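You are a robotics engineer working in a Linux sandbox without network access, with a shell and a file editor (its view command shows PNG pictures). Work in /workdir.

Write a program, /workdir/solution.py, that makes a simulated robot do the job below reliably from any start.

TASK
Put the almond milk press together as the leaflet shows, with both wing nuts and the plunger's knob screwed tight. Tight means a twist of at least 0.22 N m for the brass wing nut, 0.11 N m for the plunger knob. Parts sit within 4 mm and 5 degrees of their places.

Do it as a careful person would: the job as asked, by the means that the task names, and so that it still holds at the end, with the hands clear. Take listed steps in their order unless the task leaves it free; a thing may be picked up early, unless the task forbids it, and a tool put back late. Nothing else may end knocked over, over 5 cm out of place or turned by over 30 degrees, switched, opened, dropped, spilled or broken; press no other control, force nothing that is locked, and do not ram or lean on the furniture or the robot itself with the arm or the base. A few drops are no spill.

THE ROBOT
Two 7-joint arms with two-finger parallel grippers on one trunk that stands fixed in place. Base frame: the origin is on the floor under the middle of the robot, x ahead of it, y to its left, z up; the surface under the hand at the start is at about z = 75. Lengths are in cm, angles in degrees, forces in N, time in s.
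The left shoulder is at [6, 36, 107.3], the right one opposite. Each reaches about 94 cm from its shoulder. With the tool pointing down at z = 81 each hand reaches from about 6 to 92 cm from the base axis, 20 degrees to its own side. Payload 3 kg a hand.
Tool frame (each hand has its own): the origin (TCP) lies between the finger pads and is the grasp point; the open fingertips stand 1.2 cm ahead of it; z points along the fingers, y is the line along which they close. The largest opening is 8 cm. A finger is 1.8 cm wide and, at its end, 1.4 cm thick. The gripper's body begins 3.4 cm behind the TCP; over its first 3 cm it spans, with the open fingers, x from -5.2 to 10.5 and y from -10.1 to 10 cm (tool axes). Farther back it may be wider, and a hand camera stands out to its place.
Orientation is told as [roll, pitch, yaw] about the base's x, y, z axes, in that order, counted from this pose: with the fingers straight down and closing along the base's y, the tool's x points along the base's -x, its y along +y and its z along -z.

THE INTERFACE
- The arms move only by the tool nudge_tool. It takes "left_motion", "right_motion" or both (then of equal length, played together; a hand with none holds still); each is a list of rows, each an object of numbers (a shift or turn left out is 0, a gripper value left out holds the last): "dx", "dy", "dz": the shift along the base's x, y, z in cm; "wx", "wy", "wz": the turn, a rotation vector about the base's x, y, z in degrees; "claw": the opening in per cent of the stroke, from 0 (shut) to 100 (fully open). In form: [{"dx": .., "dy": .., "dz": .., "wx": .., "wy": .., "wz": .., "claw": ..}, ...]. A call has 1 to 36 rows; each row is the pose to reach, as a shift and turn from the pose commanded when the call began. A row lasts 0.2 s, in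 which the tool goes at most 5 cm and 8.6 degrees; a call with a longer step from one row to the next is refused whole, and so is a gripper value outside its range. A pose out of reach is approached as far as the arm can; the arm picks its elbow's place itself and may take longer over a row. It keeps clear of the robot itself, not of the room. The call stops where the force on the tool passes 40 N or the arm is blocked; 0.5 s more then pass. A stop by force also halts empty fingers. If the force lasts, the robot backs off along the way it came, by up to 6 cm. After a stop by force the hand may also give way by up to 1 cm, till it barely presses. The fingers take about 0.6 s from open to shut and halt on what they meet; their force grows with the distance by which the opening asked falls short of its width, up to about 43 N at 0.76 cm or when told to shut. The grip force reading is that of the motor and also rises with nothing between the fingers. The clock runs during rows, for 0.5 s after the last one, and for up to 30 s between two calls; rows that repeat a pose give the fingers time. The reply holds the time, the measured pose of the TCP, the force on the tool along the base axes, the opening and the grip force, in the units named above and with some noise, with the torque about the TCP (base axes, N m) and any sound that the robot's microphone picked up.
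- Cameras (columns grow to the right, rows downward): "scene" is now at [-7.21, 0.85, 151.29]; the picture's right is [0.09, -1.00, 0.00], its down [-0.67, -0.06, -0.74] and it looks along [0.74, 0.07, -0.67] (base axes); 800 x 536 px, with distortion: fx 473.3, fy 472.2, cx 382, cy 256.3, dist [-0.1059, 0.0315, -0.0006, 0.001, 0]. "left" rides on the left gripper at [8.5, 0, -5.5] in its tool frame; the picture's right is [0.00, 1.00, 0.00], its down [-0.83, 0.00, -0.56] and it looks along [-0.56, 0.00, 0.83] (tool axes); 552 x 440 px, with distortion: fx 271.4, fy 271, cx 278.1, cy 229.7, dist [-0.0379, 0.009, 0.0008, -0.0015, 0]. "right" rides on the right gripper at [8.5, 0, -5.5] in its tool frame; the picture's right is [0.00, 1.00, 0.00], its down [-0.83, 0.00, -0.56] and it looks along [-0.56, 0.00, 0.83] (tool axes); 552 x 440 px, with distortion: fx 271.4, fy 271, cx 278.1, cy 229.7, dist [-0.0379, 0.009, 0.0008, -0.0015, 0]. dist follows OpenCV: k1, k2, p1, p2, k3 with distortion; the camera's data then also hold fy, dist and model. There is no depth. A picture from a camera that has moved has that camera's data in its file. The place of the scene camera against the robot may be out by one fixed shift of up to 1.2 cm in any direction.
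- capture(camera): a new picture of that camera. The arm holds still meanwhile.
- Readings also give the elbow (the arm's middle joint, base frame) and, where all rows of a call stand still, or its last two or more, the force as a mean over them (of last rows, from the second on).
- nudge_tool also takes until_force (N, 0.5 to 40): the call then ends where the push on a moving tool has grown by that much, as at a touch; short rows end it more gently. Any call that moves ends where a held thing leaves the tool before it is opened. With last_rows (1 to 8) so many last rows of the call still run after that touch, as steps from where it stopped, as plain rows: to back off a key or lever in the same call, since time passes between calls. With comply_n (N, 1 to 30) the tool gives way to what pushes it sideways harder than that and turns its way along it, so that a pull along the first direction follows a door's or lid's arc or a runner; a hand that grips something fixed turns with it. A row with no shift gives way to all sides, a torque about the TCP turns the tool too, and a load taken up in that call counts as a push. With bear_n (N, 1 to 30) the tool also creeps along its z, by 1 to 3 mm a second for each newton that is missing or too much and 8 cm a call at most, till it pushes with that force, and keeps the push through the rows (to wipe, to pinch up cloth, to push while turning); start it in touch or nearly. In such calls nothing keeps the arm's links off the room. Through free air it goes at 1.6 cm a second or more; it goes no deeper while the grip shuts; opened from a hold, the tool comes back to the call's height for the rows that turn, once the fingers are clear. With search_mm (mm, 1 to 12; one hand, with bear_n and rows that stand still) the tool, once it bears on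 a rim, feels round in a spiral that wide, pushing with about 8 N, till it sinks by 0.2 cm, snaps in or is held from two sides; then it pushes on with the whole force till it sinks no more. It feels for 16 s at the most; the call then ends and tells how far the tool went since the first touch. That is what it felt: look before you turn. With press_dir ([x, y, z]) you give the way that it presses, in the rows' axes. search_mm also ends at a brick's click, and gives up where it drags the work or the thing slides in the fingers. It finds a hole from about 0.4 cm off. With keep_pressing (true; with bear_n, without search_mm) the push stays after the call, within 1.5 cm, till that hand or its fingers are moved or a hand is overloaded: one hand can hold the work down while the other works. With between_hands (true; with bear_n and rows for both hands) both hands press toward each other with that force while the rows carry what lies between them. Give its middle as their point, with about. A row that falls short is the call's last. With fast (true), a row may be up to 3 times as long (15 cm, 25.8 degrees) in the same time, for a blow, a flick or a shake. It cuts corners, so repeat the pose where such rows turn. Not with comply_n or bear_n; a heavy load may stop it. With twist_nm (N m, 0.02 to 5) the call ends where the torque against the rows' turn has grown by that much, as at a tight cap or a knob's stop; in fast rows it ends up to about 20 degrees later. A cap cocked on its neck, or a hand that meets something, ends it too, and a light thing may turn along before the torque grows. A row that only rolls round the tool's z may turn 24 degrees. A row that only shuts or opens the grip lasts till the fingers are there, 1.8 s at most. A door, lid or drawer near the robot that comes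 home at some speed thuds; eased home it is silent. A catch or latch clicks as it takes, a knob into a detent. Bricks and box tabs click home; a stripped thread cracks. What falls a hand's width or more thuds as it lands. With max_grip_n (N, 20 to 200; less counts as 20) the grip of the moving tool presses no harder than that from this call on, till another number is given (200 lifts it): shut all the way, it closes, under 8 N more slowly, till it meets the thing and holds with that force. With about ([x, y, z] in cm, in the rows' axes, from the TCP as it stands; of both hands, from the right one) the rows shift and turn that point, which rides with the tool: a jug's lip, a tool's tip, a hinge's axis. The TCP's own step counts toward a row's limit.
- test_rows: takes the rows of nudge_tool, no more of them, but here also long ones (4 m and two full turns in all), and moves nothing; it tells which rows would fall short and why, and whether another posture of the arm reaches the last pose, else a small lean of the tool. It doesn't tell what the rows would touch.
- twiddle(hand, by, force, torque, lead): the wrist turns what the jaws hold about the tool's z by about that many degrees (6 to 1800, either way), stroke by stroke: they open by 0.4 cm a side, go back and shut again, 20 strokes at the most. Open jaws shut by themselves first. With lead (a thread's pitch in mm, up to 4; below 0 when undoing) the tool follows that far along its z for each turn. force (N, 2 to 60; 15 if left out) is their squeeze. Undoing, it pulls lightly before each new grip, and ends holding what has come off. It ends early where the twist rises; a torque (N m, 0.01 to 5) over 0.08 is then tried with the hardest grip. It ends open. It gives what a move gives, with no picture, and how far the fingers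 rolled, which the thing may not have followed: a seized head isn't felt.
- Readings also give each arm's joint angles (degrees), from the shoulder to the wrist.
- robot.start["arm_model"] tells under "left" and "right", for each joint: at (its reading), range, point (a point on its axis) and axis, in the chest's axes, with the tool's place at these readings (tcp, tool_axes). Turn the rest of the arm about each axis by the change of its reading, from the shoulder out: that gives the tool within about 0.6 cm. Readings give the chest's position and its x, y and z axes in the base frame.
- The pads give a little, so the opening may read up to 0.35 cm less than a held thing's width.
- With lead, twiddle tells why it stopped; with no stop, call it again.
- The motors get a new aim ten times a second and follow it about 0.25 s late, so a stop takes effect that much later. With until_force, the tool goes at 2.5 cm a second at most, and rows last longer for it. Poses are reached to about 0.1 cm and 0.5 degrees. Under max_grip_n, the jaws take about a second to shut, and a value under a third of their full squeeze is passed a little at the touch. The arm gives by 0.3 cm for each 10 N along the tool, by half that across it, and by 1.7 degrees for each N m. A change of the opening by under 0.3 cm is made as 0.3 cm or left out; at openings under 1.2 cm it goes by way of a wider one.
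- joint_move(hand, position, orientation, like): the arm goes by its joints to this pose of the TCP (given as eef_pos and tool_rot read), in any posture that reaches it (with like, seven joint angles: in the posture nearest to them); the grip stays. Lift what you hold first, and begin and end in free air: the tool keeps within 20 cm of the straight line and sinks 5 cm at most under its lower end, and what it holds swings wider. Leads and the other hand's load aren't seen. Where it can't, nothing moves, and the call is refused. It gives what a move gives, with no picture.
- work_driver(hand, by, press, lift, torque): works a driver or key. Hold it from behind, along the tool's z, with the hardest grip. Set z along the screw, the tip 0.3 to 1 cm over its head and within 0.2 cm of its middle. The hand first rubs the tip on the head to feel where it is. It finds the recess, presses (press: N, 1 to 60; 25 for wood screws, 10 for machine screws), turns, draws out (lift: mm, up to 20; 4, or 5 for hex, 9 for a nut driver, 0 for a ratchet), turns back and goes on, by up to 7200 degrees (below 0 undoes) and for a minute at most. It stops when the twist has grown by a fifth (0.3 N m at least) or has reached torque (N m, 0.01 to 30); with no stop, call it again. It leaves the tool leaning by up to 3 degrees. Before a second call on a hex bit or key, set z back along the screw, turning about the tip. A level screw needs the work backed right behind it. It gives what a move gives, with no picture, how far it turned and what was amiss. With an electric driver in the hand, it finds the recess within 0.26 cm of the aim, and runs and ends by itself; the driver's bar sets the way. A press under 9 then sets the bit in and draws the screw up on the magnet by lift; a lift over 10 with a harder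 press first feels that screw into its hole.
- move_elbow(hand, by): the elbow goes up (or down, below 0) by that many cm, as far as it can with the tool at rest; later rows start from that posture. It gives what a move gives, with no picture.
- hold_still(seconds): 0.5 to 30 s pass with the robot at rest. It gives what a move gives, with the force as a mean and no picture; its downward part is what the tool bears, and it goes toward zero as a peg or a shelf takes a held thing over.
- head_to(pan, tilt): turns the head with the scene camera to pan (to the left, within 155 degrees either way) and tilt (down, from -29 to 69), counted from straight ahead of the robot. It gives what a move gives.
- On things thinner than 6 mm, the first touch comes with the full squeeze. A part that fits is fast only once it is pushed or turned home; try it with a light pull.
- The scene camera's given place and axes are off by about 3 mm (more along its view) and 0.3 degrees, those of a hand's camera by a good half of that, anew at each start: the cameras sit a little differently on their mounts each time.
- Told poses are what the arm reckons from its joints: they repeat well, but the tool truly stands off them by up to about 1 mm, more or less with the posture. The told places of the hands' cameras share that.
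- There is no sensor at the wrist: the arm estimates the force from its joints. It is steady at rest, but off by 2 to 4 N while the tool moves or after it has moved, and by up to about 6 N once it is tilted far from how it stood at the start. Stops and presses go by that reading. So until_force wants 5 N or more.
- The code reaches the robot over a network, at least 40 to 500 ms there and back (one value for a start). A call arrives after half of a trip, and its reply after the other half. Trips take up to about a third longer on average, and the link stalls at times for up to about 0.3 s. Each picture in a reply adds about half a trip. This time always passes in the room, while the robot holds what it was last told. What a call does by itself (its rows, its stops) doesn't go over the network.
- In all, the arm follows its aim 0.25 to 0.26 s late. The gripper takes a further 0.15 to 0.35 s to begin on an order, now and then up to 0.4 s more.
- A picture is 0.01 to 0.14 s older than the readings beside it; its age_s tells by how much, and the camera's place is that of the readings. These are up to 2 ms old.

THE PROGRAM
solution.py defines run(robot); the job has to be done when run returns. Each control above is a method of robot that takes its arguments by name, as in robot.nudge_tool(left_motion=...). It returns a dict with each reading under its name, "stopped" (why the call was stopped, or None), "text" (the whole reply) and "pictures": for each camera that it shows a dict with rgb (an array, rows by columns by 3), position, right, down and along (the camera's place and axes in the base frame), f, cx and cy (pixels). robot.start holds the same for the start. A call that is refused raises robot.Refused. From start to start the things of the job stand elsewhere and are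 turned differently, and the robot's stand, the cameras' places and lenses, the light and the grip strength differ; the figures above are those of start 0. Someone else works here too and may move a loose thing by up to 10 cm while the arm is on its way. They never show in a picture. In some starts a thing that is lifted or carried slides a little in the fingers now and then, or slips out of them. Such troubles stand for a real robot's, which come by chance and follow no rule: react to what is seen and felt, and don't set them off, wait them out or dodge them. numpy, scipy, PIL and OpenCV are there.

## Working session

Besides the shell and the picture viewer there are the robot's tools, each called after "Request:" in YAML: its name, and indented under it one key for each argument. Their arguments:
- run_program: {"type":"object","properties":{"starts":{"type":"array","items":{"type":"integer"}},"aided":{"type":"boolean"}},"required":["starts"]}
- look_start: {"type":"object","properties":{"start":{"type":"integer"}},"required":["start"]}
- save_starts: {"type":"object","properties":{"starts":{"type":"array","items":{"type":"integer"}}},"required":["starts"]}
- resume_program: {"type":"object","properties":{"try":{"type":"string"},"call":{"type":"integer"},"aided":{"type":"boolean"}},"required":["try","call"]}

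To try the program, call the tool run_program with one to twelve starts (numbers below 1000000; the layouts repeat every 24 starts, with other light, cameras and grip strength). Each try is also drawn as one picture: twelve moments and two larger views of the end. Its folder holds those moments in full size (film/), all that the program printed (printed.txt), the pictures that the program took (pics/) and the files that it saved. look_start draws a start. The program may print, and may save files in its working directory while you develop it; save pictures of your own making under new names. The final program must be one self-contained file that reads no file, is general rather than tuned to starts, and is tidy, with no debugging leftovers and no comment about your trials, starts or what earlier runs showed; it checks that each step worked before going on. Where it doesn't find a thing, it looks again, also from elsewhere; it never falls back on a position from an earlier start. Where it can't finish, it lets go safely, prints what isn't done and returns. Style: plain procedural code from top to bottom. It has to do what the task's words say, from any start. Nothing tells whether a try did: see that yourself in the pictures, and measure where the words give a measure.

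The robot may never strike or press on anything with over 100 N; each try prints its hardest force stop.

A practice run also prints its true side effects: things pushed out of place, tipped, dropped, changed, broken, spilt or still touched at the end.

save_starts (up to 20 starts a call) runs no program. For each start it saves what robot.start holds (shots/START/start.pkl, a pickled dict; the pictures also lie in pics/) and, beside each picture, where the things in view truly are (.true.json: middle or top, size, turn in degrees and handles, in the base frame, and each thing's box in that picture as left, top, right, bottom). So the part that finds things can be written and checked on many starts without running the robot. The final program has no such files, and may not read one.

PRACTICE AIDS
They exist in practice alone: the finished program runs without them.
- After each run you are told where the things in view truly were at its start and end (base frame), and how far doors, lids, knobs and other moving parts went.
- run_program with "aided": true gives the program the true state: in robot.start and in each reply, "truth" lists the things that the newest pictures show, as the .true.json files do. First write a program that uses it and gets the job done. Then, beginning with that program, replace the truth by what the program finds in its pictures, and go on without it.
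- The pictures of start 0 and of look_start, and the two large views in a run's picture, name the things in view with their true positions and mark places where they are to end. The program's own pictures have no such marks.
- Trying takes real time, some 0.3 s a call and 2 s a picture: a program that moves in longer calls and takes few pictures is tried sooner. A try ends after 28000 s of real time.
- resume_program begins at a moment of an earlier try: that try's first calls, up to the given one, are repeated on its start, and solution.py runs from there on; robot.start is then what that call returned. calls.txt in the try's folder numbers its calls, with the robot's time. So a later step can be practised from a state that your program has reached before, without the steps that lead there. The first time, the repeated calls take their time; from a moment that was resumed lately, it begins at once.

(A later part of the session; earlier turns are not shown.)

```bash
cd /workdir; cat src/20_fit.py src/30_arm.py src/40_robot.py
```

```text
# ---------------------------------------------------------------- fitting shapes to pictures

def to_pixels(view, points):
    local = apply(view["inverse"], points)
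    flat = local[..., :2] / np.maximum(local[..., 2:], 0.1)
    x, y = np.moveaxis(np.clip(flat, -1.6, 1.6), -1, 0)
    k1, k2, p1, p2, k3 = view["dist"]
    r2 = x * x + y * y
    scale = 1 + r2 * (k1 + r2 * (k2 + r2 * k3))
    return np.stack([x * scale + 2 * p1 * x * y + p2 * (r2 + 2 * x * x),
                     y * scale + 2 * p2 * x * y + p1 * (r2 + 2 * y * y)], -1) * view["focal"] + view["centre"]


def to_level(view, pixels, height):
    """Where the rays through pixels meet a level plane."""
    flat = (np.asarray(pixels, float).reshape(-1, 1, 2) - view["centre"]) / view["focal"]
    flat = cv2.undistortPoints(flat, np.eye(3), view["dist"])[:, 0]
    rays = np.c_[flat, np.ones(len(flat))] @ view["pose"][:3, :3].T
    eye = view["pose"][:3, 3]
    return eye + rays * ((height - eye[2]) / np.minimum(rays[:, 2], -1e-3))[:, None]


def sample(image, pixels):
    flat = np.reshape(pixels, (-1, pixels.shape[-2], 2)).astype(np.float32)
    values = cv2.remap(image, flat, None, cv2.INTER_LINEAR, borderMode=cv2.BORDER_REPLICATE)
    return values.reshape(pixels.shape[:-1] + image.shape[2:])


def colour_cast(rgb):
    """The colour that grey things have in a picture."""
    pixels, cast = rgb[::3, ::3].reshape(-1, 3) + 1.0, np.ones(3)
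    pixels = pixels[(pixels[:, 1] > np.percentile(pixels[:, 1], 40)) & (pixels.max(1) < 250)]
    for share in (70, 50, 35):
        saturation = (pixels / cast).max(1) / (pixels / cast).min(1)
        greys = pixels[saturation <= np.percentile(saturation, share)]
        cast = np.median(greys / greys[:, 1:2], 0)
    return cast


def make_view(picture, pose, cast=1.0):
    """A picture with its camera; its tones are the brightness and two colour differences."""
    smooth = cv2.GaussianBlur(((picture["rgb"] + 1.0) / cast).astype(np.float32), (0, 0), 0.6)
    red, green, blue = np.moveaxis(smooth / np.float32(np.percentile(smooth[..., 1], 75)), -1, 0)
    tones = np.dstack([(red + green + blue) / 3, red - blue, 1.5 * (red - green)])
    hues = np.log(np.dstack([red / green, green / blue, green]))
    height, width = red.shape
    free = np.zeros((height, width), np.float32)
    free[3:-3, 3:-3] = 1
    return dict(rgb=picture["rgb"], tones=tones, hues=hues, free=free, pose=pose, inverse=inverse(pose),
                focal=np.array([picture["f"], picture.get("fy", picture["f"])]),
                centre=np.array([picture["cx"], picture["cy"]]), dist=np.array(picture.get("dist", np.zeros(5)), float))


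def hidden_by(kind, pose, points, eye):
    """Which points a part hides from the eye."""
    middle, radius = apply(pose, SHAPES[kind]["middle"]), SHAPES[kind]["radius"]
    rays = unit(eye - points)
    nearest = np.sum((middle - points) * rays, 1)
    half = np.sqrt(np.maximum(radius ** 2 - np.sum((middle - points) ** 2, 1) + nearest ** 2, 0))
    travelled, end = np.maximum(nearest - half, 0.12), nearest + half
    hidden = np.zeros(len(points), bool)
    going = np.flatnonzero((half > 0) & (travelled < end))
    while len(going):
        gap = distance_to(kind, pose, points[going] + rays[going] * travelled[going, None])
        hidden[going] = gap < -0.03
        travelled[going] += np.maximum(gap, 0.1)
        going = going[~hidden[going] & (travelled[going] < end[going])]
    return hidden


def facing_edges(kind, pose, eye):
    """The creases and outlines of a part that face the eye."""
    edges = SHAPES[kind]["edges"]
    toward = apply(inverse(pose), eye) - edges[:, :3]
    front_a, front_b = np.sum(edges[:, 6:9] * toward, 1) > 0, np.sum(edges[:, 9:12] * toward, 1) > 0
    return edges[(front_a != front_b) | (front_a & (edges[:, 12] > 0))]


def seen_edges(kind, pose, view, others=(), masked=True):
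    """The edge samples that a view shows, given the other parts about."""
    eye = view["pose"][:3, 3]
    edges = facing_edges(kind, pose, eye)
    if masked and len(edges):
        edges = edges[sample(view["free"], to_pixels(view, apply(pose, edges[:, :3]))) > 0.99]
    for other, other_pose in [(kind, pose), *others]:
        lifted = apply(pose, edges[:, :3] + 0.04 * (edges[:, 6:9] + edges[:, 9:12]))
        edges = edges[~hidden_by(other, other_pose, lifted, eye)]
    return edges


def edge_pixels(view, pose, edges):
    """The pixels of edge samples, and the picture's directions along and across them."""
    pixels = to_pixels(view, apply(pose, edges[:, :3]))
    along = unit(to_pixels(view, apply(pose, edges[:, :3] + 0.02 * edges[:, 3:6])) - pixels)
    return pixels, along, along[:, ::-1] * (1, -1)


def nearest_edges(view, pixels, along, across, reach):
    """For each sample, how far across it the picture's edge lies, and how strong that is."""
    steps = np.arange(-np.ceil(reach) - 1, np.ceil(reach) + 1.1, 0.5)
    line = pixels[:, None] + across[:, None] * steps[:, None]
    tones = sum(sample(view["tones"], line + side * along[:, None]) for side in (-1.2, 0, 1.2)) / 3
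    slope = np.linalg.norm(tones[:, 2:] - tones[:, :-2], axis=-1)
    before, here, after = slope[:, :-2], slope[:, 1:-1], slope[:, 2:]
    steps = steps[2:-2]
    merit = np.sqrt(here) * np.exp(-0.5 * (steps / (0.7 * reach)) ** 2) * ((here >= before) & (here > after))
    best = np.arange(len(pixels)), merit.argmax(1)
    bend = np.maximum(2 * here[best] - before[best] - after[best], 1e-6)
    offset = steps[best[1]] + np.clip(0.25 * (after[best] - before[best]) / bend, -0.25, 0.25)
    return offset, here[best] * (merit[best] > 0)


def edge_support(view, pose, edges):
    """From 0 to 1 for each sample: whether the picture has an edge there that runs the same way."""
    pixels, along, across = edge_pixels(view, pose, edges)
    offset, strength = nearest_edges(view, pixels, along, across, 1.5)
    found = pixels + offset[:, None] * across
    lengthwise = np.linalg.norm(sample(view["tones"], found + along) - sample(view["tones"], found - along), axis=-1) / 2
    clean = np.maximum(strength - 1.5 * lengthwise, 0)
    return clean ** 2 / (clean ** 2 + 0.02 ** 2) * np.exp(-0.5 * (offset / 0.9) ** 2)


def fit(kind, pose, views, others=(), reaches=(6, 4, 2.5, 2, 1.5), slack=(2, 2, 2, 20, 20, 20), anchor=None):
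    """Moves a pose until the part's edges lie on those of the pictures; gives the pose and a score from 0 to 1.

    slack tells how far the part is expected to lie from the anchor, along and about the base's axes.
    """
    anchor = pose if anchor is None else anchor
    middle = SHAPES[kind]["middle"]
    stiffness = 1 / (np.array(slack, float) * np.r_[np.ones(3), np.full(3, np.pi / 180)]) ** 2
    for number, reach in enumerate(np.repeat(reaches, 2)):
        if number % 4 == 0:
            seen = [(view, seen_edges(kind, pose, view, others)) for view in views]
            seen = [(view, edges) for view, edges in seen if len(edges) >= 8]
        if not seen:
            return pose, 0.0
        pivot = apply(pose, middle)
        normal = np.diag(stiffness)
        pull = stiffness * np.r_[apply(anchor, middle) - pivot, np.radians(turn_between(pose, anchor))]
        for view, edges in seen:
            pixels, along, across = edge_pixels(view, pose, edges)
            offset, strength = nearest_edges(view, pixels, along, across, reach)
            points = apply(pose, edges[:, :3])
            by_shift = np.sum((to_pixels(view, points + 0.01 * np.eye(3)[:, None]) - pixels) * across, -1).T / 0.01
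            rows = np.c_[by_shift, np.cross(points - pivot, by_shift)]
            weight = strength / (strength + 0.04) / (1 + (offset / (0.35 * reach)) ** 2) ** 2 / reach
            normal = normal + rows.T @ (rows * weight[:, None])
            pull = pull + rows.T @ (weight * offset)
        step = np.linalg.solve(normal, pull)
        pose = shift(*step[:3]) @ turned_about(pose, turn(np.degrees(step[3:])), pivot)
    return pose, float(np.concatenate([edge_support(view, pose, edges) for view, edges in seen]).mean())


def colour_match(hues, colour):
    low, high = np.array(COLOURS[colour], np.float32).T
    outside = np.maximum(np.maximum(low - hues, hues - high), 0) / np.float32([0.03, 0.06, 0.25])
    return np.exp(-np.sum(outside ** 2, -1))


def colour_score(kind, pose, views, others=()):
    """From 0 to 1: whether the views show the part's colour where it would be."""
    matches = []
    for view in views if SHAPES[kind]["colour"] else ():
        points = apply(pose, SHAPES[kind]["core"])
        pixels = to_pixels(view, points)
        seen = sample(view["free"], pixels) > 0.99
        for other, other_pose in others:
            seen &= ~hidden_by(other, other_pose, points, view["pose"][:3, 3])
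        matches.extend(colour_match(sample(view["hues"], pixels), SHAPES[kind]["colour"])[seen])
    return float(np.mean(matches)) if matches else 1.0


# ---------------------------------------------------------------- the arm and the hand

DOWN = np.diag([-1.0, 1.0, -1.0, 1.0])
SIDE = dict(left=1, right=-1)
UPPER_ARM, FOREARM, WRIST_OFFSET, WRIST_TO_TCP = 32.66, 39.28, 8.8, 20.7
FULL_OPENING = 8.0


def balls(xs, ys, zs, radius):
    return np.array([(x, y, z, radius) for x in xs for y in ys for z in zs], float)


FINGER = np.vstack([balls((-0.6, 0, 0.6), (0.3, 1.1), (-0.3, 0.3, 0.9), 0.3), balls((-0.5, 0.5), (1.45,), (-1.4,), 0.5),
                    balls((-0.3, 0.3), (1.7,), (-2.6,), 0.8)])
HAND_BODY = np.vstack([balls((-1.1, 1.1), np.linspace(-9.3, 9.3, 14), (-4.3,), 0.9),
                       balls((0,), np.linspace(-8.2, 8.2, 10), (-6.2, -9), 2.1),
                       balls((-4.8, -3.3), (-1.3, 0, 1.3), (-4.95, -6.3, -7.7), 0.5),
                       balls((9.1,), (0,), (-6.4,), 2.1), balls((4, 6), (0,), (-8.5,), 1.0),
                       balls((-2.2, 2.2), (-2.2, 2.2), (-12.5,), 1.7), balls((0,), (-7, 7), (-13,), 2.3),
                       balls((0,), (0,), (-15, -19, -23, -27), 4.7)])


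def hand_balls(opening):
    """The hand as balls (x, y, z, radius) in the tool's frame."""
    finger = FINGER + (0, opening / 2, 0, 0)
    return np.vstack([finger, finger * (1, -1, 1, 1), HAND_BODY])


def posture(hand, poses):
    """How the arm stands, elbow up, for each of some tool poses."""
    shoulder = np.array([6, 36 * SIDE[hand], 107.3])
    pointing = poses[:, :3, 2]
    hub = poses[:, :3, 3] - WRIST_TO_TCP * pointing

    def square_to(vectors, axes):
        return unit(vectors - axes * np.sum(vectors * axes, 1, keepdims=True))

    def signed_angle(a, b, axes):
        return np.degrees(np.arctan2(np.sum(np.cross(a, b) * axes, 1), np.sum(a * b, 1)))

    outward = square_to(hub - shoulder + 20 * Z, pointing)
    for _ in range(8):
        wrist = hub - WRIST_OFFSET * outward
        span = np.linalg.norm(wrist - shoulder, axis=1, keepdims=True)
        ahead = (wrist - shoulder) / span
        above = square_to(Z, ahead)
        cosine = np.clip((UPPER_ARM ** 2 + span ** 2 - FOREARM ** 2) / (2 * UPPER_ARM * span), -1, 1)
        elbow = shoulder + UPPER_ARM * (cosine * ahead + np.sqrt(1 - cosine ** 2) * above)
        hinge = np.cross(above, ahead)
        forearm = unit(unit(wrist - elbow) + 0.215 * np.cross(hinge, unit(wrist - elbow)))
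        # With the wrist nearly straight the elbow gives way, and the wrist keeps to the arm's plane.
        across = forearm - pointing * np.sum(forearm * pointing, 1, keepdims=True)
        straight = np.maximum(0.45 - np.linalg.norm(across, axis=1, keepdims=True), 0)
        outward = unit(outward + 2 * unit(across + 2 * straight * np.cross(pointing, hinge)))
    bend_axis = np.cross(outward, pointing)
    roll = SIDE[hand] * signed_angle(-poses[:, :3, 0], outward, pointing)
    return dict(span=span[:, 0], wrist=wrist, forearm=forearm, inward=-SIDE[hand] * bend_axis,
                swing=signed_angle(hinge, bend_axis, forearm), bend=signed_angle(forearm, pointing, bend_axis),
                roll=(roll + 225) % 360 - 225)


def strain(hand, poses):
    """0 where the arm is at ease, 1 and more where it is out of reach or at a joint's limit."""
    arm = posture(hand, poses)
    return np.max([0 * arm["span"], (arm["span"] - 65) / 6.2, (34 - arm["span"]) / 8, (30 - arm["bend"]) / 35,
                   (arm["bend"] - 135) / 25, (np.abs(arm["swing"]) - 70) / 45, (np.abs(arm["roll"] + 45) - 110) / 40], 0)


def arm_balls(hand, poses, opening):
    """The centres of the balls of hand, wrist and forearm for each pose, and their radii."""
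    arm, local = posture(hand, poses), hand_balls(opening)
    links = np.array([(0, 0, 5.8), (0, 4, 5.8), (0, 8, 5.6), (8, 8, 5), (16, 6, 5.5), (24, 0, 6.5)])
    centres = (arm["wrist"][:, None] - links[:, :1] * arm["forearm"][:, None] + links[:, 1:2] * arm["inward"][:, None])
    return np.concatenate([carried(poses, local[:, :3]), centres], 1), np.r_[local[:, 3], links[:, 2]]


def carried(poses, points):
    return points @ poses[:, :3, :3].transpose(0, 2, 1) + poses[:, None, :3, 3]


# ---------------------------------------------------------------- driving the robot

CAMERA_MOUNT = shift(8.5, 0, -5.5) @ turn(Y, -34.24) @ turn(Z, 90)
PAD_EDGES = [((0.96, 4.15, 0.91), (0.96, 4.8, 0.91)), ((0.96, 4.883, 0.8), (0.96, 4.883, -0.35)),
             ((0.76, 4.8, -0.556), (-0.54, 4.8, -0.556)), ((-0.49, 4.15, -0.725), (-0.49, 4.65, -0.725))]
SHAPES["pads"] = dict(shape([], [edge_rows(spread(np.multiply(a, mirror), np.multiply(b, mirror), 0.07),
                                           unit(np.subtract(b, a) * mirror), X, X, True)
                                 for a, b in PAD_EDGES for mirror in ((1, 1, 1), (1, -1, 1))]),
                      middle=CAMERA_MOUNT[:3, 3], radius=0)

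# The latest readings, and what has been measured about the cameras and the pose readings.
READING = {}
CAMERA_FIX = {}
COLOUR_CAST = {}
READING_BIAS = {}


def command(robot, name, **arguments):
    reply = getattr(robot, name)(**arguments)
    READING.update(reply)
    if "left the tool" in (reply["stopped"] or ""):
        READING.update(robot.hold_still(seconds=1.5))
    return reply


def read_pose(hand):
    axes = Rotation.from_euler("xyz", READING[hand + "_tool_rot"], degrees=True).as_matrix()
    return pose_at(READING[hand + "_eef_pos"], axes) @ DOWN


def offset_between(a, b):
    return np.r_[b[:3, 3] - a[:3, 3], turn_between(a, b)]


def offset_by(pose, offset):
    return shift(*offset[:3]) @ turned_about(pose, turn(offset[3:]), pose[:3, 3])


def tool_pose(hand):
    """The tool's pose in the frame that the hand's camera reports in."""
    return offset_by(read_pose(hand), np.mean(READING_BIAS[hand][-6:], 0))


def opening_of(hand):
    return READING[hand + "_grip_width"]


def camera_pose(picture):
    axes = np.array([picture["right"], picture["down"], picture["along"]], float).T
    return pose_at(picture["position"], Rotation.from_matrix(axes).as_matrix())


def calibrate_hand_camera(hand, picture):
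    """Finds how the camera sits on its mount from where it sees the open fingers' pads."""
    view = make_view(picture, CAMERA_MOUNT)
    tries = [fit("pads", pose_at(start), [view], slack=(0.3, 0.3, 0.3, 0.17, 0.17, 0.17), anchor=np.eye(4))
             for start in 0.2 * np.r_[np.eye(3), -np.eye(3)]]
    pads, score = max(tries, key=lambda result: result[1])
    CAMERA_FIX[hand] = inverse(pads) @ CAMERA_MOUNT
    COLOUR_CAST[hand] = colour_cast(picture["rgb"])
    return score


def hand_view(hand, picture, opening):
    tool = camera_pose(picture) @ inverse(CAMERA_MOUNT)
    view = dict(make_view(picture, tool @ CAMERA_FIX[hand], COLOUR_CAST[hand]), tool=tool)
    pad = itertools.product((-0.95, 0.95), (-0.05, 1.5), (-0.65, 1.25))
    stem = itertools.product((-1.1, 1.1), (0.6, 2.6), (-3.4, -2.0))
    neck = itertools.product((-1.0, 1.0), (0.8, 1.5), (-0.6,))
    for block in (np.array(list(pad)), np.array([*stem, *neck])):
        for side in (1, -1):
            corners = to_pixels(view, apply(tool, (block + (0, opening / 2, 0)) * (1, side, 1)))
            cv2.fillConvexPoly(view["free"], cv2.convexHull(corners.astype(np.int32)), 0)
    view["free"] = cv2.erode(view["free"], np.ones((3, 3), np.uint8))
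    return view


def look(robot, hand):
    picture = robot.capture(camera=hand)["pictures"][hand]
    view = hand_view(hand, picture, opening_of(hand))
    READING_BIAS[hand].append(offset_between(read_pose(hand), view["tool"]))
    return view


def line_between(a, b, step=3.0, turn_step=7.0, wind=0):
    """Poses from a (left out) to b; wind adds whole turns about the tool's z."""
    swing = aligning(a[:3, 2], b[:3, 2])
    roll = turn_between(np.eye(4), inverse(swing @ a) @ b)[2] + 360 * wind
    swing = turn_between(np.eye(4), swing)
    travel = b[:3, 3] - a[:3, 3]
    count = int(np.ceil(max(np.linalg.norm(travel) / step, np.hypot(np.linalg.norm(swing), roll) / turn_step, 1)))
    return [pose_at(a[:3, 3] + part * travel, (turn(swing, part) @ a @ turn(Z, roll * part))[:3, :3])
            for part in np.arange(1, count + 1) / count]


def row_of(offset):
    return dict(zip(("dx", "dy", "dz", "wx", "wy", "wz"), map(float, offset)))


def rows_for(start, poses, opening=None):
    rows = [row_of(offset_between(start, pose)) for pose in poses]
    if opening is not None:
        rows = [dict(row, claw=float(np.clip(100 * opening / FULL_OPENING, 0, 100))) for row in rows]
    return rows


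def follow(robot, hand, poses, opening=None, **options):
    """Plays a path; gives the reason if it was stopped."""
    start = tool_pose(hand)
    for first in range(0, len(poses), 22):
        piece = poses[first:first + 22]
        stopped = command(robot, "nudge_tool", **{hand + "_motion": rows_for(start, piece, opening)}, **options)["stopped"]
        if stopped:
            return stopped
        start = piece[-1]
    return None


def move(robot, hand, target, step=3.0, opening=None, **options):
    return follow(robot, hand, line_between(tool_pose(hand), target, step), opening, **options)


def is_near(a, b, distance, angle):
    offset = offset_between(a, b)
    return np.linalg.norm(offset[:3]) < distance and np.linalg.norm(offset[3:]) < angle


def move_exactly(robot, hand, target):
    """Moves, and makes up for what the arm fell short; tells whether it got there."""
    for _ in range(3):
        if is_near(tool_pose(hand), target, 0.035, 0.2):
            break
        if move(robot, hand, target, 2.0):
            return False
    return is_near(tool_pose(hand), target, 0.2, 1.0)


def feel_down(robot, hand, depth, step=0.3, force=6):
    """Lowers the tool by depth, or till it meets something; gives how far it fell short."""
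    start = tool_pose(hand)
    move(robot, hand, shift(z=-depth) @ start, step, until_force=force)
    return depth - (start[2, 3] - tool_pose(hand)[2, 3])


def rise(robot, hand, height, step=1.5):
    return move(robot, hand, shift(z=height) @ tool_pose(hand), step)


def set_jaws(robot, hand, opening, **options):
    command(robot, "nudge_tool", **{hand + "_motion": rows_for(np.eye(4), [np.eye(4)] * 2, opening)}, **options)
    return opening_of(hand)
```

```bash
cd /workdir; cat src/45_find.py
```

```text
# ---------------------------------------------------------------- finding things on the table

# The table's height, and how far its near edge and its ends lie from the foot of the leaflet.
TABLE, TABLE_EDGE, TABLE_END = 75.0, 40.0, 70.0
EDGE_WAYS = 8

# The pose of each thing that has been found, by name; a name begins with the thing's kind.
WORLD = {}

# The part in the hand: its name, the hand, and its pose in the tool's frame.
LOAD = {}

# How each kind may lie: its tilts about its own x, and the turn after which it looks the same.
AS_LAID_OUT = dict(crossbar=[(0, 180)], nut=[(90, 360), (122, 360)], knob=[(0, 0), (180, 0), (99, 360)])
AS_FALLEN = dict(bowl=[(180, 0)], stand=[(180, 0)], disc=[(158, 360)], cylinder=[(90, 180)],
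                 plunger=[(102, 360)], sleeve=[(90, 180)], crossbar=[(90, 180)],
                 nut=[(0, 180), (65, 360), (140, 360), (180, 180)])
ON_THE_TABLE = ("press", "board", "leaflet")
PLATFORMS = dict(board=(14, 14.5, BOARD_TOP), press=(9.95, 6.7, 2.0))
TIPS = np.array([np.eye(4)] + [turn(axis, angle) for angle in range(2, 17, 2) for axis in circle(1, 0, 16)])


def kind_of(name):
    return name.split()[0]


def middle_of(name, pose=None):
    return apply(WORLD[name] if pose is None else pose, SHAPES[kind_of(name)]["middle"])


def things_near(point, reach, skip=()):
    """The kinds and poses of the things round a point, and of what is in the hand."""
    return [(kind_of(name), pose) for name, pose in WORLD.items() if name not in skip and kind_of(name) != "board"
            and (name == LOAD.get("name") or np.linalg.norm(middle_of(name) - point) < reach + SHAPES[kind_of(name)]["radius"])]


def level_at(points):
    """The height of the table under points, or of a board or the base on it."""
    level = np.full(np.shape(points)[:-1], TABLE)
    for name in WORLD:
        if kind_of(name) in PLATFORMS:
            *reach, height = PLATFORMS[kind_of(name)]
            level[np.all(np.abs(apply(inverse(WORLD[name]), points)[..., :2]) < reach, -1)] = TABLE + height
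    return level


def lying(kind, axes):
    """The pose with these axes in which a part rests on the plane z = 0, its middle over the origin."""
    x, y, _ = apply(axes, SHAPES[kind]["middle"])
    return shift(-x, -y, -apply(axes, SHAPES[kind]["edges"][:, :3])[:, 2].min()) @ axes


def settled(kind, pose):
    """The pose at rest nearest to a pose: level, or tipped over a board's edge."""
    points, middle = apply(pose, SHAPES[kind]["edges"][:, :3]), middle_of(kind, pose)
    tipped = carried(TIPS, points[points[:, 2] < points[:, 2].min() + 2.2] - middle) + middle
    lifts = (level_at(tipped) - tipped[..., 2]).max(1)
    return shift(z=lifts.min()) @ turned_about(pose, TIPS[lifts.argmin()], middle)


def resting_poses(kind, fallen):
    step = min(20, 65 / SHAPES[kind]["radius"])
    if kind in ON_THE_TABLE:
        return [turn(Z, heading) for heading in np.arange(*(-15, 15) if kind == "leaflet" else (0, 180), step)]
    ways = AS_LAID_OUT.get(kind, [(0, 0)]) + (AS_FALLEN.get(kind, []) if fallen else [])
    poses = [lying(kind, turn(Z, heading) @ turn(X, tilt))
             for tilt, period in ways for heading in np.arange(0, max(period, 1), step)]
    if kind in ("plunger", "cylinder"):
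        poses += [lying(kind, turn(Z, heading) @ turn(X, 9)) for heading in range(0, 360, 45)]
    return poses


def search_maps(view):
    """Pictures without distortion: one of the edges for each way they may run, one for each colour, and the mask."""
    if "maps" not in view:
        by_x, by_y = (cv2.Sobel(view["tones"], -1, *order, scale=0.125) for order in ((1, 0), (0, 1)))
        doubled = np.sum(by_x ** 2 - by_y ** 2 + 2j * by_x * by_y, -1)
        edges = doubled / (np.sum(by_x ** 2 + by_y ** 2, -1) + 0.03 ** 2)
        maps = []
        for way in range(EDGE_WAYS):
            along = np.real(edges * np.exp(-2j * np.pi * way / EDGE_WAYS)).astype(np.float32)
            along = cv2.GaussianBlur(cv2.dilate(np.maximum(2 * along - np.abs(edges), 0), np.ones((3, 3))), (0, 0), 0.8)
            maps.append(along - 0.6 * cv2.GaussianBlur(along, (0, 0), 6))
        maps += [colour_match(view["hues"], colour) for colour in COLOURS] + [1]
        lens = np.diag(np.r_[view["focal"], 1]) + np.outer(np.r_[view["centre"], 0], Z)
        table = cv2.initUndistortRectifyMap(lens, view["dist"], None, lens, view["free"].shape[::-1], cv2.CV_32FC1)
        view["maps"] = np.array([cv2.remap(np.float32(layer * view["free"]), *table, cv2.INTER_LINEAR) for layer in maps])
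        view["maps"][:, [0, -1]] = view["maps"][:, :, [0, -1]] = 0
    return view["maps"]


def read_maps(view, places, points, layers):
    """What the maps hold at points set off from each of some places, and whether the view shows them."""
    maps = search_maps(view)
    local = np.float32(apply(view["inverse"], places))[:, None] + np.float32(points @ view["pose"][:3, :3])
    pixels = local[..., :2] / np.maximum(local[..., 2:], 1) * np.float32(view["focal"]) + np.float32(view["centre"] + 0.5)
    columns, rows = (np.clip(pixels[..., axis], 0, maps.shape[2 - axis] - 1).astype(int) for axis in (0, 1))
    return maps[layers, rows, columns], maps[-1, rows, columns]


def views_of(point, views, count):
    """The nearest views that have a point in their picture."""
    showing = [view for view in views if np.all(np.abs(to_pixels(view, point) / view["centre"] - 1) < 0.97)]
    return sorted(showing, key=lambda view: np.linalg.norm(view["pose"][:3, 3] - point))[:count]


def colour_at(kind, places, points, views):
    layer = EDGE_WAYS + list(COLOURS).index(SHAPES[kind]["colour"])
    match, seen = np.sum([read_maps(view, places, points, layer) for view in views], (0, 3))
    return match / (seen + 0.3)


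def edges_at(kind, places, pose, views):
    totals = np.zeros((2, len(places)))
    placed = pose_at(places.mean(0)) @ pose
    for view in views:
        edges = seen_edges(kind, placed, view, masked=False)
        if len(edges):
            edges = edges[np.linspace(0, len(edges) - 1, 70).astype(int)]
            across = edge_pixels(view, placed, edges)[2]
            ways = np.round(np.arctan2(across[:, 1], across[:, 0]) / np.pi * EDGE_WAYS).astype(int) % EDGE_WAYS
            totals += np.sum(read_maps(view, places, apply(pose, edges[:, :3]), ways), 2)
    return totals[0] / (totals[1] + 20)


def likely_poses(kind, views, area, fallen, count):
    """Tries the part at every place of an area (two corners) in every way it may lie; gives the best few poses."""
    form, poses, found = SHAPES[kind], resting_poses(kind, fallen), []
    step, side = (0.6, 18) if kind in ON_THE_TABLE else (0.4, 12)
    for x, y in itertools.product(*(np.arange(low, high - step, side) for low, high in zip(*area))):
        places = lattice(np.arange(x, min(x + side, area[1][0]), step), np.arange(y, min(y + side, area[1][1]), step), (0,))
        places[:, 2] = TABLE if kind in ON_THE_TABLE else level_at(places)
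        near = views_of(places.mean(0), views, 4) or views[-1:]
        if kind not in ON_THE_TABLE:
            back, side_of, _ = apply(inverse(WORLD["leaflet"]), places).T
            places = places[(back > -TABLE_EDGE - 1) & (np.abs(side_of) < TABLE_END)]
        if form["colour"] and kind not in ON_THE_TABLE:
            middles = np.unique(np.round([apply(pose, form["core"].mean(0)) * Z for pose in poses]), axis=0)
            places = places[np.max([colour_at(kind, places, middle[None], near) for middle in middles], 0) > 0.15]
        for pose in poses if len(places) else ():
            colour = colour_at(kind, places, apply(pose, form["core"]), near) if form["colour"] else np.ones(len(places))
            coloured = colour > max(0.3, 0.7 * colour.max())
            if coloured.any():
                scores = edges_at(kind, places[coloured], pose, near) * colour[coloured]
                found += [(scores[index], pose_at(places[coloured][index]) @ pose) for index in np.argsort(-scores)[:12]]
    best = []
    for _, pose in sorted(found, key=lambda entry: -entry[0]):
        alike = [other for other in best
                 if np.linalg.norm(middle_of(kind, other) - middle_of(kind, pose)) < min(0.6 * form["radius"], 3)]
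        if len(alike) < (6 if kind == "nut" else 3) and all(np.linalg.norm(turn_between(other, pose)) > 25 for other in alike):
            best.append(pose)
        if len(best) == count:
            break
    return best


def fit_among(name, pose, views, slack, reaches=(4, 2.5, 1.5)):
    """Fits a thing with the others in the way; gives its pose and its score."""
    return fit(kind_of(name), pose, views, things_near(middle_of(name, pose), 15, [name]), reaches, slack)


def best_of(results):
    return max(results, key=lambda result: result[1])


def with_colour(name, pose, score, views):
    """A fit, its score lowered if the colour is wrong."""
    others = things_near(middle_of(name, pose), 15, [name])
    return pose, score * min(1.0, 0.4 + colour_score(kind_of(name), pose, views, others))


def fit_at_rest(name, pose, views):
    """Fits a thing that lies on the table or a board, or on the edge of one."""
    kind = kind_of(name)
    if kind in ON_THE_TABLE:
        return fit_among(name, pose, views, (0.5, 0.5, 0.003, 0.02, 0.02, 3), (6, 4, 2.5, 1.5))
    if kind == "nut":
        pose, score = fit_among(name, pose, views, (1, 1, 0.08, 10, 10, 20), (4, 2.5, 2, 1.5))
    else:
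        pose, score = fit_among(name, pose, views, (1, 1, 0.03, 2, 2, 20))
        rest = settled(kind, pose)
        if np.linalg.norm(turn_between(rest, pose)) > 2.5 or abs(rest[2, 3] - pose[2, 3]) > 0.1:
            pose, score = best_of([(pose, score), fit_among(name, rest, views, (1, 1, 0.03, 2, 2, 20))])
    return with_colour(name, pose, score, views)


def fit_leaning(name, pose, views):
    """Fits a thing that may have fallen onto another."""
    middle = middle_of(name, pose)
    starts = [shift(z=0.8) @ turned_about(pose, turn(axis, 10), middle) for axis in circle(1, 0, 6)]
    pose, score = best_of([fit_among(name, start, views, (1, 1, 1, 12, 12, 20), (10, 7, 4, 2.5, 1.5)) for start in [pose, *starts]])
    points = apply(pose, SHAPES[kind_of(name)]["edges"][:, :3])
    return with_colour(name, pose, score * (-0.4 < np.min(points[:, 2] - level_at(points)) < 2.2), views)


def share_shown(name, pose, view):
    """How much of a thing's outline and creases a view would show."""
    kind = kind_of(name)
    shown = seen_edges(kind, pose, view, things_near(middle_of(name, pose), 30, [name]))
    return len(shown) / max(len(seen_edges(kind, pose, view, masked=False)), 1)


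def stands_free(name, pose):
    """Whether a thing at this pose would be clear of all others."""
    points = apply(pose, SHAPES[kind_of(name)]["edges"][::5, :3])
    return all(np.mean(distance_to(kind_of(other), WORLD[other], points) < 0.2) < 0.12 for other in WORLD
               if other != name and (kind_of(other) == "board") == (kind_of(name) == "board"))


def around(point, reach):
    return np.subtract(point[:2], reach), np.add(point[:2], reach)


def find(name, views, area, fallen=False):
    """The best pose for a thing in an area, and its score."""
    kind, results = kind_of(name), [(None, 0.0, [])]
    for pose in likely_poses(kind, views, area, fallen, 12 if kind == "nut" else 9):
        near = views_of(middle_of(kind, pose) * (1, 1, 0) + TABLE * Z, views, 4) or views[-1:]
        for heading in range(0, 180, 20) if kind == "stand" and stands_free(name, pose) else (0,):
            result = fit_at_rest(name, pose @ turn(Z, heading), near)
            if stands_free(name, result[0]) and max(share_shown(name, result[0], view) for view in near) > 0.35:
                results.append((*result, near))
    pose, score, near = best_of(results)
    if near:
        pose, score = best_of([(pose, score), fit_at_rest(name, pose, near)])
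    if near and fallen and score < 0.6 and kind not in ON_THE_TABLE:
        leaning = fit_leaning(name, pose, near)
        pose, score = leaning if leaning[1] > score + 0.08 else (pose, score)
    return pose, score
```

```bash
cd /workdir; cat src/50_plan.py
```

```text
# ---------------------------------------------------------------- planning grasps and routes

SWEEP = (0, 1.2, 3, 5.5, 9, 13, 17)
PEEK = 4.0
DETOUR = 5.0


def gaps_to_world(centres, radii, skip=()):
    """How far each ball is from the table, its ends, the row of things beside the leaflet and all known things."""
    radii = np.broadcast_to(radii, centres.shape[:-1])
    back, side, up = np.moveaxis(apply(inverse(WORLD["leaflet"]), centres), -1, 0)
    row = np.maximum(3.5 - back, np.minimum(up - 3.5, np.maximum(up - 13, -side)))
    gaps = np.min([up, TABLE_END + np.minimum(up / 3, 12) - np.abs(side), row, 13 - back], 0) - radii
    for name, pose in WORLD.items():
        form = SHAPES[kind_of(name)]
        local = np.abs(apply(inverse(pose), centres) - form["middle"])
        near = (local - form["reach"]).max(-1) - radii < np.minimum(gaps, 3)
        if name not in skip and near.any():
            gaps[near] = np.minimum(gaps[near], distance_to(kind_of(name), pose, centres[near]) - radii[near])
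    return gaps


def pose_costs(hand, poses, opening, rise, skip=()):
    """The cost of coming down to each tool pose from rise above it; infinite where it can't be done."""
    local = hand_balls(opening)
    costs, room = np.full(len(poses), np.inf), np.full(len(poses), 3.0)
    able = np.flatnonzero((poses[:, 2, :3] @ local[:, :3].T + poses[:, 2, 3:] - local[:, 3]).min(1) > TABLE + 0.05)
    effort = np.maximum(strain(hand, poses[able]), strain(hand, shift(z=rise) @ poses[able]))
    slant = np.degrees(np.arccos(np.clip(-poses[able, 2, 2], -1, 1)))
    able, ease = able[effort < 1], (2 * effort ** 2 + (np.minimum(slant, 45) / 35) ** 2)[effort < 1]
    for height in SWEEP:
        gaps = gaps_to_world(*arm_balls(hand, shift(z=height) @ poses[able], opening), skip)
        room[able] = np.minimum(room[able], gaps[:, 2 * len(FINGER):].min(1))
        clear = (gaps[:, :2 * len(FINGER)].min(1) > 0.05) & (room[able] > 0.3)
        able, ease = able[clear], ease[clear]
    costs[able] = ease + 0.25 * (3 - room[able]) ** 2
    return costs


def grasps(point, closing, pointing, leans, cost=0.0, on_pad=(0, 0.35)):
    """Tool poses in a part's frame, leaning about the closing line, that have point at on_pad (x, z of the tool)."""
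    found = []
    for side, lean in itertools.product((1, -1), leans):
        across, ahead = side * unit(np.array(closing, float)), unit(np.array(pointing, float))
        pose = pose_at(point, np.array([np.cross(across, ahead), across, ahead]).T) @ turn(Y, lean)
        found.append((pose @ shift(-on_pad[0], 0, -on_pad[1]), cost))
    return found


LEANS = (0, -12, 12, -24, 24, -36, 36)
WIDE_LEANS = LEANS + (-48, 48, -60, 60, -75, 75, -90, 90)
ANY_LEAN = range(-180, 180, 6)
GRASPS = dict(
    bowl=grasps((5.41, 0, 3.8), (1, 0, -0.144), (-0.144, 0, -1), LEANS),
    stand=grasps((0, 0, 1.15), Y, -Z, LEANS[:3]) + grasps((0, 0, 1.55), Y, -Z, LEANS[:5], 1),
    disc=grasps((0, 0, 1.3), Y, -Z, LEANS[:1]) + grasps((0, 0, 1.5), Y, -Z, LEANS[1:]),
    cylinder=grasps((3.76, 0, 6.65), X, -Z, LEANS) + grasps((3.76, 0, 6.85), X, -Z, WIDE_LEANS[7:11], 3),
    plunger=grasps((0, 0, 14.3), Y, -Z, WIDE_LEANS) + grasps((0, 0, 9), Y, -Z, WIDE_LEANS[7:], 1, (0, 0.7))
    + grasps((0, 0, 4.5), Y, -Z, WIDE_LEANS[3:], 2, (0, 0.7)) + grasps((3.0, 0, 1.08), Z, -X, LEANS[:1], 4),
    sleeve=grasps((0, 0, 11.95), Y, -Z, WIDE_LEANS) + grasps((0, 0, 11.5), Y, -Z, WIDE_LEANS[7:], 1, (0, 0.75)),
    crossbar=grasps((3.7, 0, 1.1), Y, -Z, LEANS[:1]) + grasps((3.7, 0, 1.3), Y, -Z, LEANS[1:])
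    + grasps((5.8, 0, 1.3), Y, -Z, LEANS, 1) + grasps((8, 0, 1.3), Y, -Z, LEANS, 3)
    + grasps((3.7, 0, 1.97), Y, -Z, LEANS[:1], 4),
    nut=[grasp for cost, on_pad in ((0, (0, 0.6)), (0.8, (0, 0.88)), (1.2, (0.4, 0.8)), (1.2, (-0.4, 0.8)))
         for grasp in grasps((0, 0, 1.6), X, -Z, ANY_LEAN, cost, on_pad)],
    knob=grasps((0, 0, 2.55), X, -Z, ANY_LEAN) + grasps((0, 0, 2.35), X, -Z, ANY_LEAN, 1, (0, 0.75)),
)

# Pinches about the middle of a lying nut, in level axes. They only serve to move it to a better place.
PINCHES = [grasp for closing in circle(1, 0, 24)[:12] for on_pad in ((0, 0.6), (0.45, 0.8), (-0.45, 0.8), (0, 1.0), (0, 1.35))
           for grasp in grasps((0, 0, 0), closing, -Z, (0, -14, 14, -28, 28, -36, 36, -45, 45), 2, on_pad)]
OPENING = dict(bowl=2.4, stand=2.0, disc=3.0, cylinder=2.4, plunger=3.4, sleeve=3.6, crossbar=5.4, nut=5.0, knob=5.8)

# How far above its seat each part is held to line it up, and how far above it it is let go.
RISE = dict(bowl=1.0, stand=4.6, disc=1.6, cylinder=1.4, plunger=8.0, sleeve=16.3, crossbar=6.4, nut=1.2, knob=1.0)
EARLY = dict(sleeve=0.8)
ANY_TURN = np.array([turn(Z, angle) for angle in range(0, 360, 15)])
HALF_TURN = ANY_TURN[::12]
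REVERSIBLE = ("sleeve", "cylinder")


def look_alikes(kind):
    """The turns that leave a part looking the same."""
    if kind in REVERSIBLE:
        return np.r_[ANY_TURN, shift(z=2 * SHAPES[kind]["middle"][2]) @ turn(X, 180) @ ANY_TURN]
    return HALF_TURN if kind in ("stand", "crossbar", "nut") else ANY_TURN


def levelled(kind, pose):
    """For a part on its side, the pose turned about its axis so that its x lies level."""
    if not 40 < tilt_of(pose) < 160 or kind in ("stand", "crossbar"):
        return pose
    across = unit(np.cross(Z, pose[:3, 2]))
    return pose_at(pose[:3, 3], np.array([across, np.cross(pose[:3, 2], across), pose[:3, 2]]).T)


def sight_costs(tools, height):
    """The cost of the hand's camera seeing the spot under the tool, at a height, from low down or at its picture's edge."""
    cameras = tools @ CAMERA_MOUNT
    rays = unit(tools[..., :3, 3] * (1, 1, 0) + height * Z - cameras[..., :3, 3])
    aside = np.degrees(np.arccos(np.sum(rays * cameras[..., :3, 2], -1)))
    low = 35 + np.degrees(np.arcsin(rays[..., 2]))
    costs = (np.maximum(aside - 22, 0) / 5) ** 2 + (np.maximum(low, 0) / 10) ** 2
    return np.where(costs < 9, costs, np.inf)


def best_tool_poses(hand, name, goal, grips, near=None):
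    """For each grip (a tool pose in the part's frame), its best place on the part at a goal, and the cost.

    A goal has the part's pose, the turns that may be given to it, the height to come down from, the cost of what is
    left to do, and whether it is final. With near, poses far from that tool pose cost more.
    """
    tools = goal["pose"] @ goal["turns"] @ grips[:, None]
    costs = goal["onward"] + (sight_costs(tools, goal["pose"][2, 3]) if goal["final"] else np.zeros(tools.shape[:2]))
    before, WORLD[name] = WORLD[name], goal["pose"]
    costs[np.isfinite(costs)] += pose_costs(hand, tools[np.isfinite(costs)], OPENING[kind_of(name)], goal["rise"])
    WORLD[name] = before
    if near is not None:
        costs += 0.35 * np.linalg.norm(tools[..., :3, :3] - near[:3, :3], axis=(-2, -1))
    best = np.arange(len(grips)), costs.argmin(1)
    return tools[best], costs[best]


def resting_goal(pose, turns, onward=0.0):
    return dict(pose=pose, turns=turns, rise=PEEK, onward=onward, final=False)


def seat_goal(name, seat):
    kind = kind_of(name)
    return dict(pose=WORLD["press"] @ seat @ shift(z=EARLY.get(kind, 0)), rise=RISE[kind], onward=0.0, final=True,
                turns=HALF_TURN if kind == "crossbar" else ANY_TURN)


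def goal_costs(hand, name, goal, grips):
    return best_tool_poses(hand, name, goal, grips)[1]


def grasp_table(options):
    return (np.array(column) for column in zip(*options))


def free_spots(name):
    """A few clear places on each board, those nearest to the robot first."""
    spots, radius = [], min(SHAPES[kind_of(name)]["reach"][:2].max(), 6)
    for board in [other for other in WORLD if kind_of(other) == "board"]:
        places = apply(WORLD[board], lattice((-8, 0, 8), (-8, 0, 8), (BOARD_TOP,)))
        places = places[gaps_to_world(places + 3.5 * Z, 0.0, [name]) > 2.4]
        clear = [place for place in places if all(np.min(distance_to(kind, pose, place + np.outer((0.5, 2), Z))) > radius + 2
                                                  for kind, pose in things_near(place, 12, [name]))]
        spots += sorted(clear, key=lambda place: np.hypot(place[0] - 50, place[1]))[:2]
    return spots


def stopovers(name, seat):
    """Goals on the boards where a part can be set down, to be taken again by a grip that suits its seat."""
    kind, goals = kind_of(name), []
    grips, extra = grasp_table(GRASPS[kind])
    ways = dict(nut=[(90, 360)], knob=[(0, 0), (99, 360)], crossbar=[(0, 180)]).get(kind, [(0, 0)])
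    if kind == "nut" and tilt_of(WORLD[name]) > 130:
        ways.append((122, 360))
    if kind in ("plunger", *REVERSIBLE) and tilt_of(WORLD[name]) > 45:
        ways += AS_FALLEN[kind]
    seated = {hand: goal_costs(hand, name, seat_goal(name, seat), grips) + extra for hand in HANDS}
    for spot, (tilt, period) in itertools.product(free_spots(name), ways):
        for heading in range(0, max(period, 1), 30):
            pose = pose_at(spot) @ lying(kind, turn(Z, heading) @ turn(X, tilt))
            goal = resting_goal(pose, look_alikes(kind), DETOUR)
            if stands_free(name, pose):
                useful = {hand: np.isfinite(seated[hand]) for hand in HANDS}
                onward = np.concatenate([goal_costs(hand, name, goal, grips[useful[hand]]) + seated[hand][useful[hand]]
                                         for hand in HANDS])
                goals.append(dict(goal, pose=shift(z=0.6) @ pose, onward=onward.min(initial=np.inf)))
    return [goal for goal in goals if np.isfinite(goal["onward"])]


def centred_pinches(grips):
    """Centres grips on a nut between the two places that the pads touch; also gives the cost of these lying askew."""
    points = carried(inverse(grips), SHAPES["nut"]["edges"][::3, :3])
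    askew = []
    for reach in (1.15, 0.9):
        on_pad = (np.abs(points[..., 0]) < reach - 0.25) & (np.abs(points[..., 2] - 0.2) < reach - 0.2)
        weights = np.exp(15 * np.multiply.outer((1, -1), points[..., 1])) * on_pad
        touches = np.einsum("sgp,gpa->sga", weights, points) / (weights.sum(2, keepdims=True) + 1e-30)
        askew.append(np.degrees(np.arccos(unit(touches[0] - touches[1])[:, 1])))
    costs = (np.max(askew, 0) / 12) ** 2
    # Squeezed nearly along its axis, a nut turns square to the pads by itself.
    costs = np.where((np.abs(grips[:, 2, 1]) > 0.94) & on_pad.any(1), np.minimum(costs, 2.5), costs)
    return grips @ np.array([shift(y=y) for y in touches.mean(0)[:, 1]]), np.where(costs < 9, costs, np.inf)


def ways_to_take(name, hand, pinch=False, near=None):
    """The best grips (in the part's frame) on a part as it lies, their tool poses and their costs."""
    kind = kind_of(name)
    pose, turns = (WORLD[name], ANY_TURN[:1]) if pinch else (levelled(kind, WORLD[name]), look_alikes(kind))
    grips, extra = grasp_table(PINCHES if pinch else GRASPS[kind])
    if pinch:
        grips, risks = centred_pinches(inverse(pose) @ pose_at(middle_of(name)) @ turn(Z, heading_of(pose[:3, 0])) @ grips)
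        extra = extra + risks
    tools, costs = best_tool_poses(hand, name, resting_goal(pose, turns), grips, near)
    able = np.argsort(costs + extra)[:min(60, np.isfinite(costs + extra).sum())]
    return grips[able], tools[able], (costs + extra)[able]


def best_pick(name, goals, near):
    """The cost, hand and tool pose of the best way to take a part to one of some goals, and the goals it serves."""
    choices, aside = [(np.inf, None, None, goals)], [goal for goal in goals if not goal["final"]]
    for hand, pinch in itertools.product(HANDS, (False, True) if aside and kind_of(name) == "nut" else (False,)):
        grips, tools, costs = ways_to_take(name, hand, pinch, near.get(hand))
        served = aside if pinch else goals
        if len(grips) and served:
            costs = costs + np.min([goal_costs(hand, name, goal, grips) for goal in served], 0)
            choices.append((costs.min() + 0.6 * (hand not in near), hand, tools[costs.argmin()], served))
    return min(choices, key=lambda choice: choice[0])


def taking_cost(name):
    return min(ways_to_take(name, hand, pinch)[2].min(initial=np.inf)
               for hand in HANDS for pinch in {False, kind_of(name) == "nut"})


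def stroke_middle(hand, place):
    """The tool pose, pointing down at a place, that leaves the wrist the most room to turn both ways."""
    poses = pose_at(place) @ np.array([turn(Z, heading) for heading in range(0, 360, 5)]) @ DOWN
    return poses[np.abs(posture(hand, poses)["roll"] + 45).argmin()]


def turning_hand(place):
    """The hand that reaches a place from above more easily, and its strain there."""
    arms = {hand: stroke_middle(hand, place)[None] for hand in HANDS}
    hand = min(HANDS, key=lambda hand: posture(hand, arms[hand])["span"][0])
    return hand, strain(hand, arms[hand])[0]


def within_reach(hand, poses):
    """The poses, drawn toward the shoulder as far as the arm needs."""
    poses = np.array(poses)
    for _ in range(3):
        arm = posture(hand, poses)
        back = unit(((6, 36 * SIDE[hand], 0) - arm["wrist"]) * (1, 1, 0))
        poses[:, :3, 3] += back * np.maximum(arm["span"] - 71.3, 0)[:, None]
    return poses


def outline_points(kind):
    edges = SHAPES[kind]["edges"]
    return edges[np.linspace(0, len(edges) - 1, 120).astype(int), :3]


def at_height(pose, height):
    return shift(z=height - pose[2, 3]) @ pose


def route(hand, start, goal, opening, load=None):
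    """A path up from start and across to above goal, and one down to it, with as much room as can be had.

    load is the name of a held part and its pose in the tool's frame.
    """
    cargo = apply(load[1], outline_points(kind_of(load[0]))) if load else np.zeros((0, 3))
    skip = [load[0]] if load else []
    points = np.vstack([hand_balls(opening)[:, :3], cargo])
    hang = max(pose[2, 3] - apply(pose, points)[:, 2].min() for pose in (start, goal))
    floor = max(start[2, 3], goal[2, 3])
    heights = sorted({max(floor, TABLE + height + hang) for height in (0, 10, 16, 22, 26, 31)})
    if np.linalg.norm(goal[:2, 3] - start[:2, 3]) > 12:
        heights = [height for height in heights if height - hang > TABLE + 20] + heights[::-1]
    best = (-np.inf, None, None)
    for back, height, wind in itertools.product((0, 12, 24), heights, (0, 1, -1)):
        corners = [start, at_height(start, height), at_height(goal, height), goal]
        if back:
            corners[2:2] = [shift(-back) @ corners[1], shift(-back) @ corners[2]]
        legs = [line_between(a, b, 3.8, 7.5, wind * (index == len(corners) // 2 - 1)) + [b]
                for index, (a, b) in enumerate(zip(corners, corners[1:]))]
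        path = within_reach(hand, [start] + sum(legs, []))
        if np.abs(np.diff(posture(hand, path)["roll"])).max() > 90:
            continue
        room = gaps_to_world(*arm_balls(hand, path, opening), skip).min(1)
        if load:
            room = np.minimum(room, gaps_to_world(carried(path, cargo), 0.0, skip).min(1))
        # Straight above its ends the path needs no more room than was asked of the ends themselves.
        aside = np.min([np.linalg.norm(path[:, :2, 3] - end[:2, 3], axis=1)
                        + [np.linalg.norm(turn_between(end, pose)) / 8 for pose in path] for end in (start, goal)], 0)
        spare = np.min(room - np.minimum(aside - 0.5, 2.5)) - 3 * max(0, strain(hand, path).max() - 1.1)
        if spare > best[0]:
            best = (spare, list(path[1:-len(legs[-1])]), list(path[-len(legs[-1]):]))
        if spare >= 0:
            break
    return best
```

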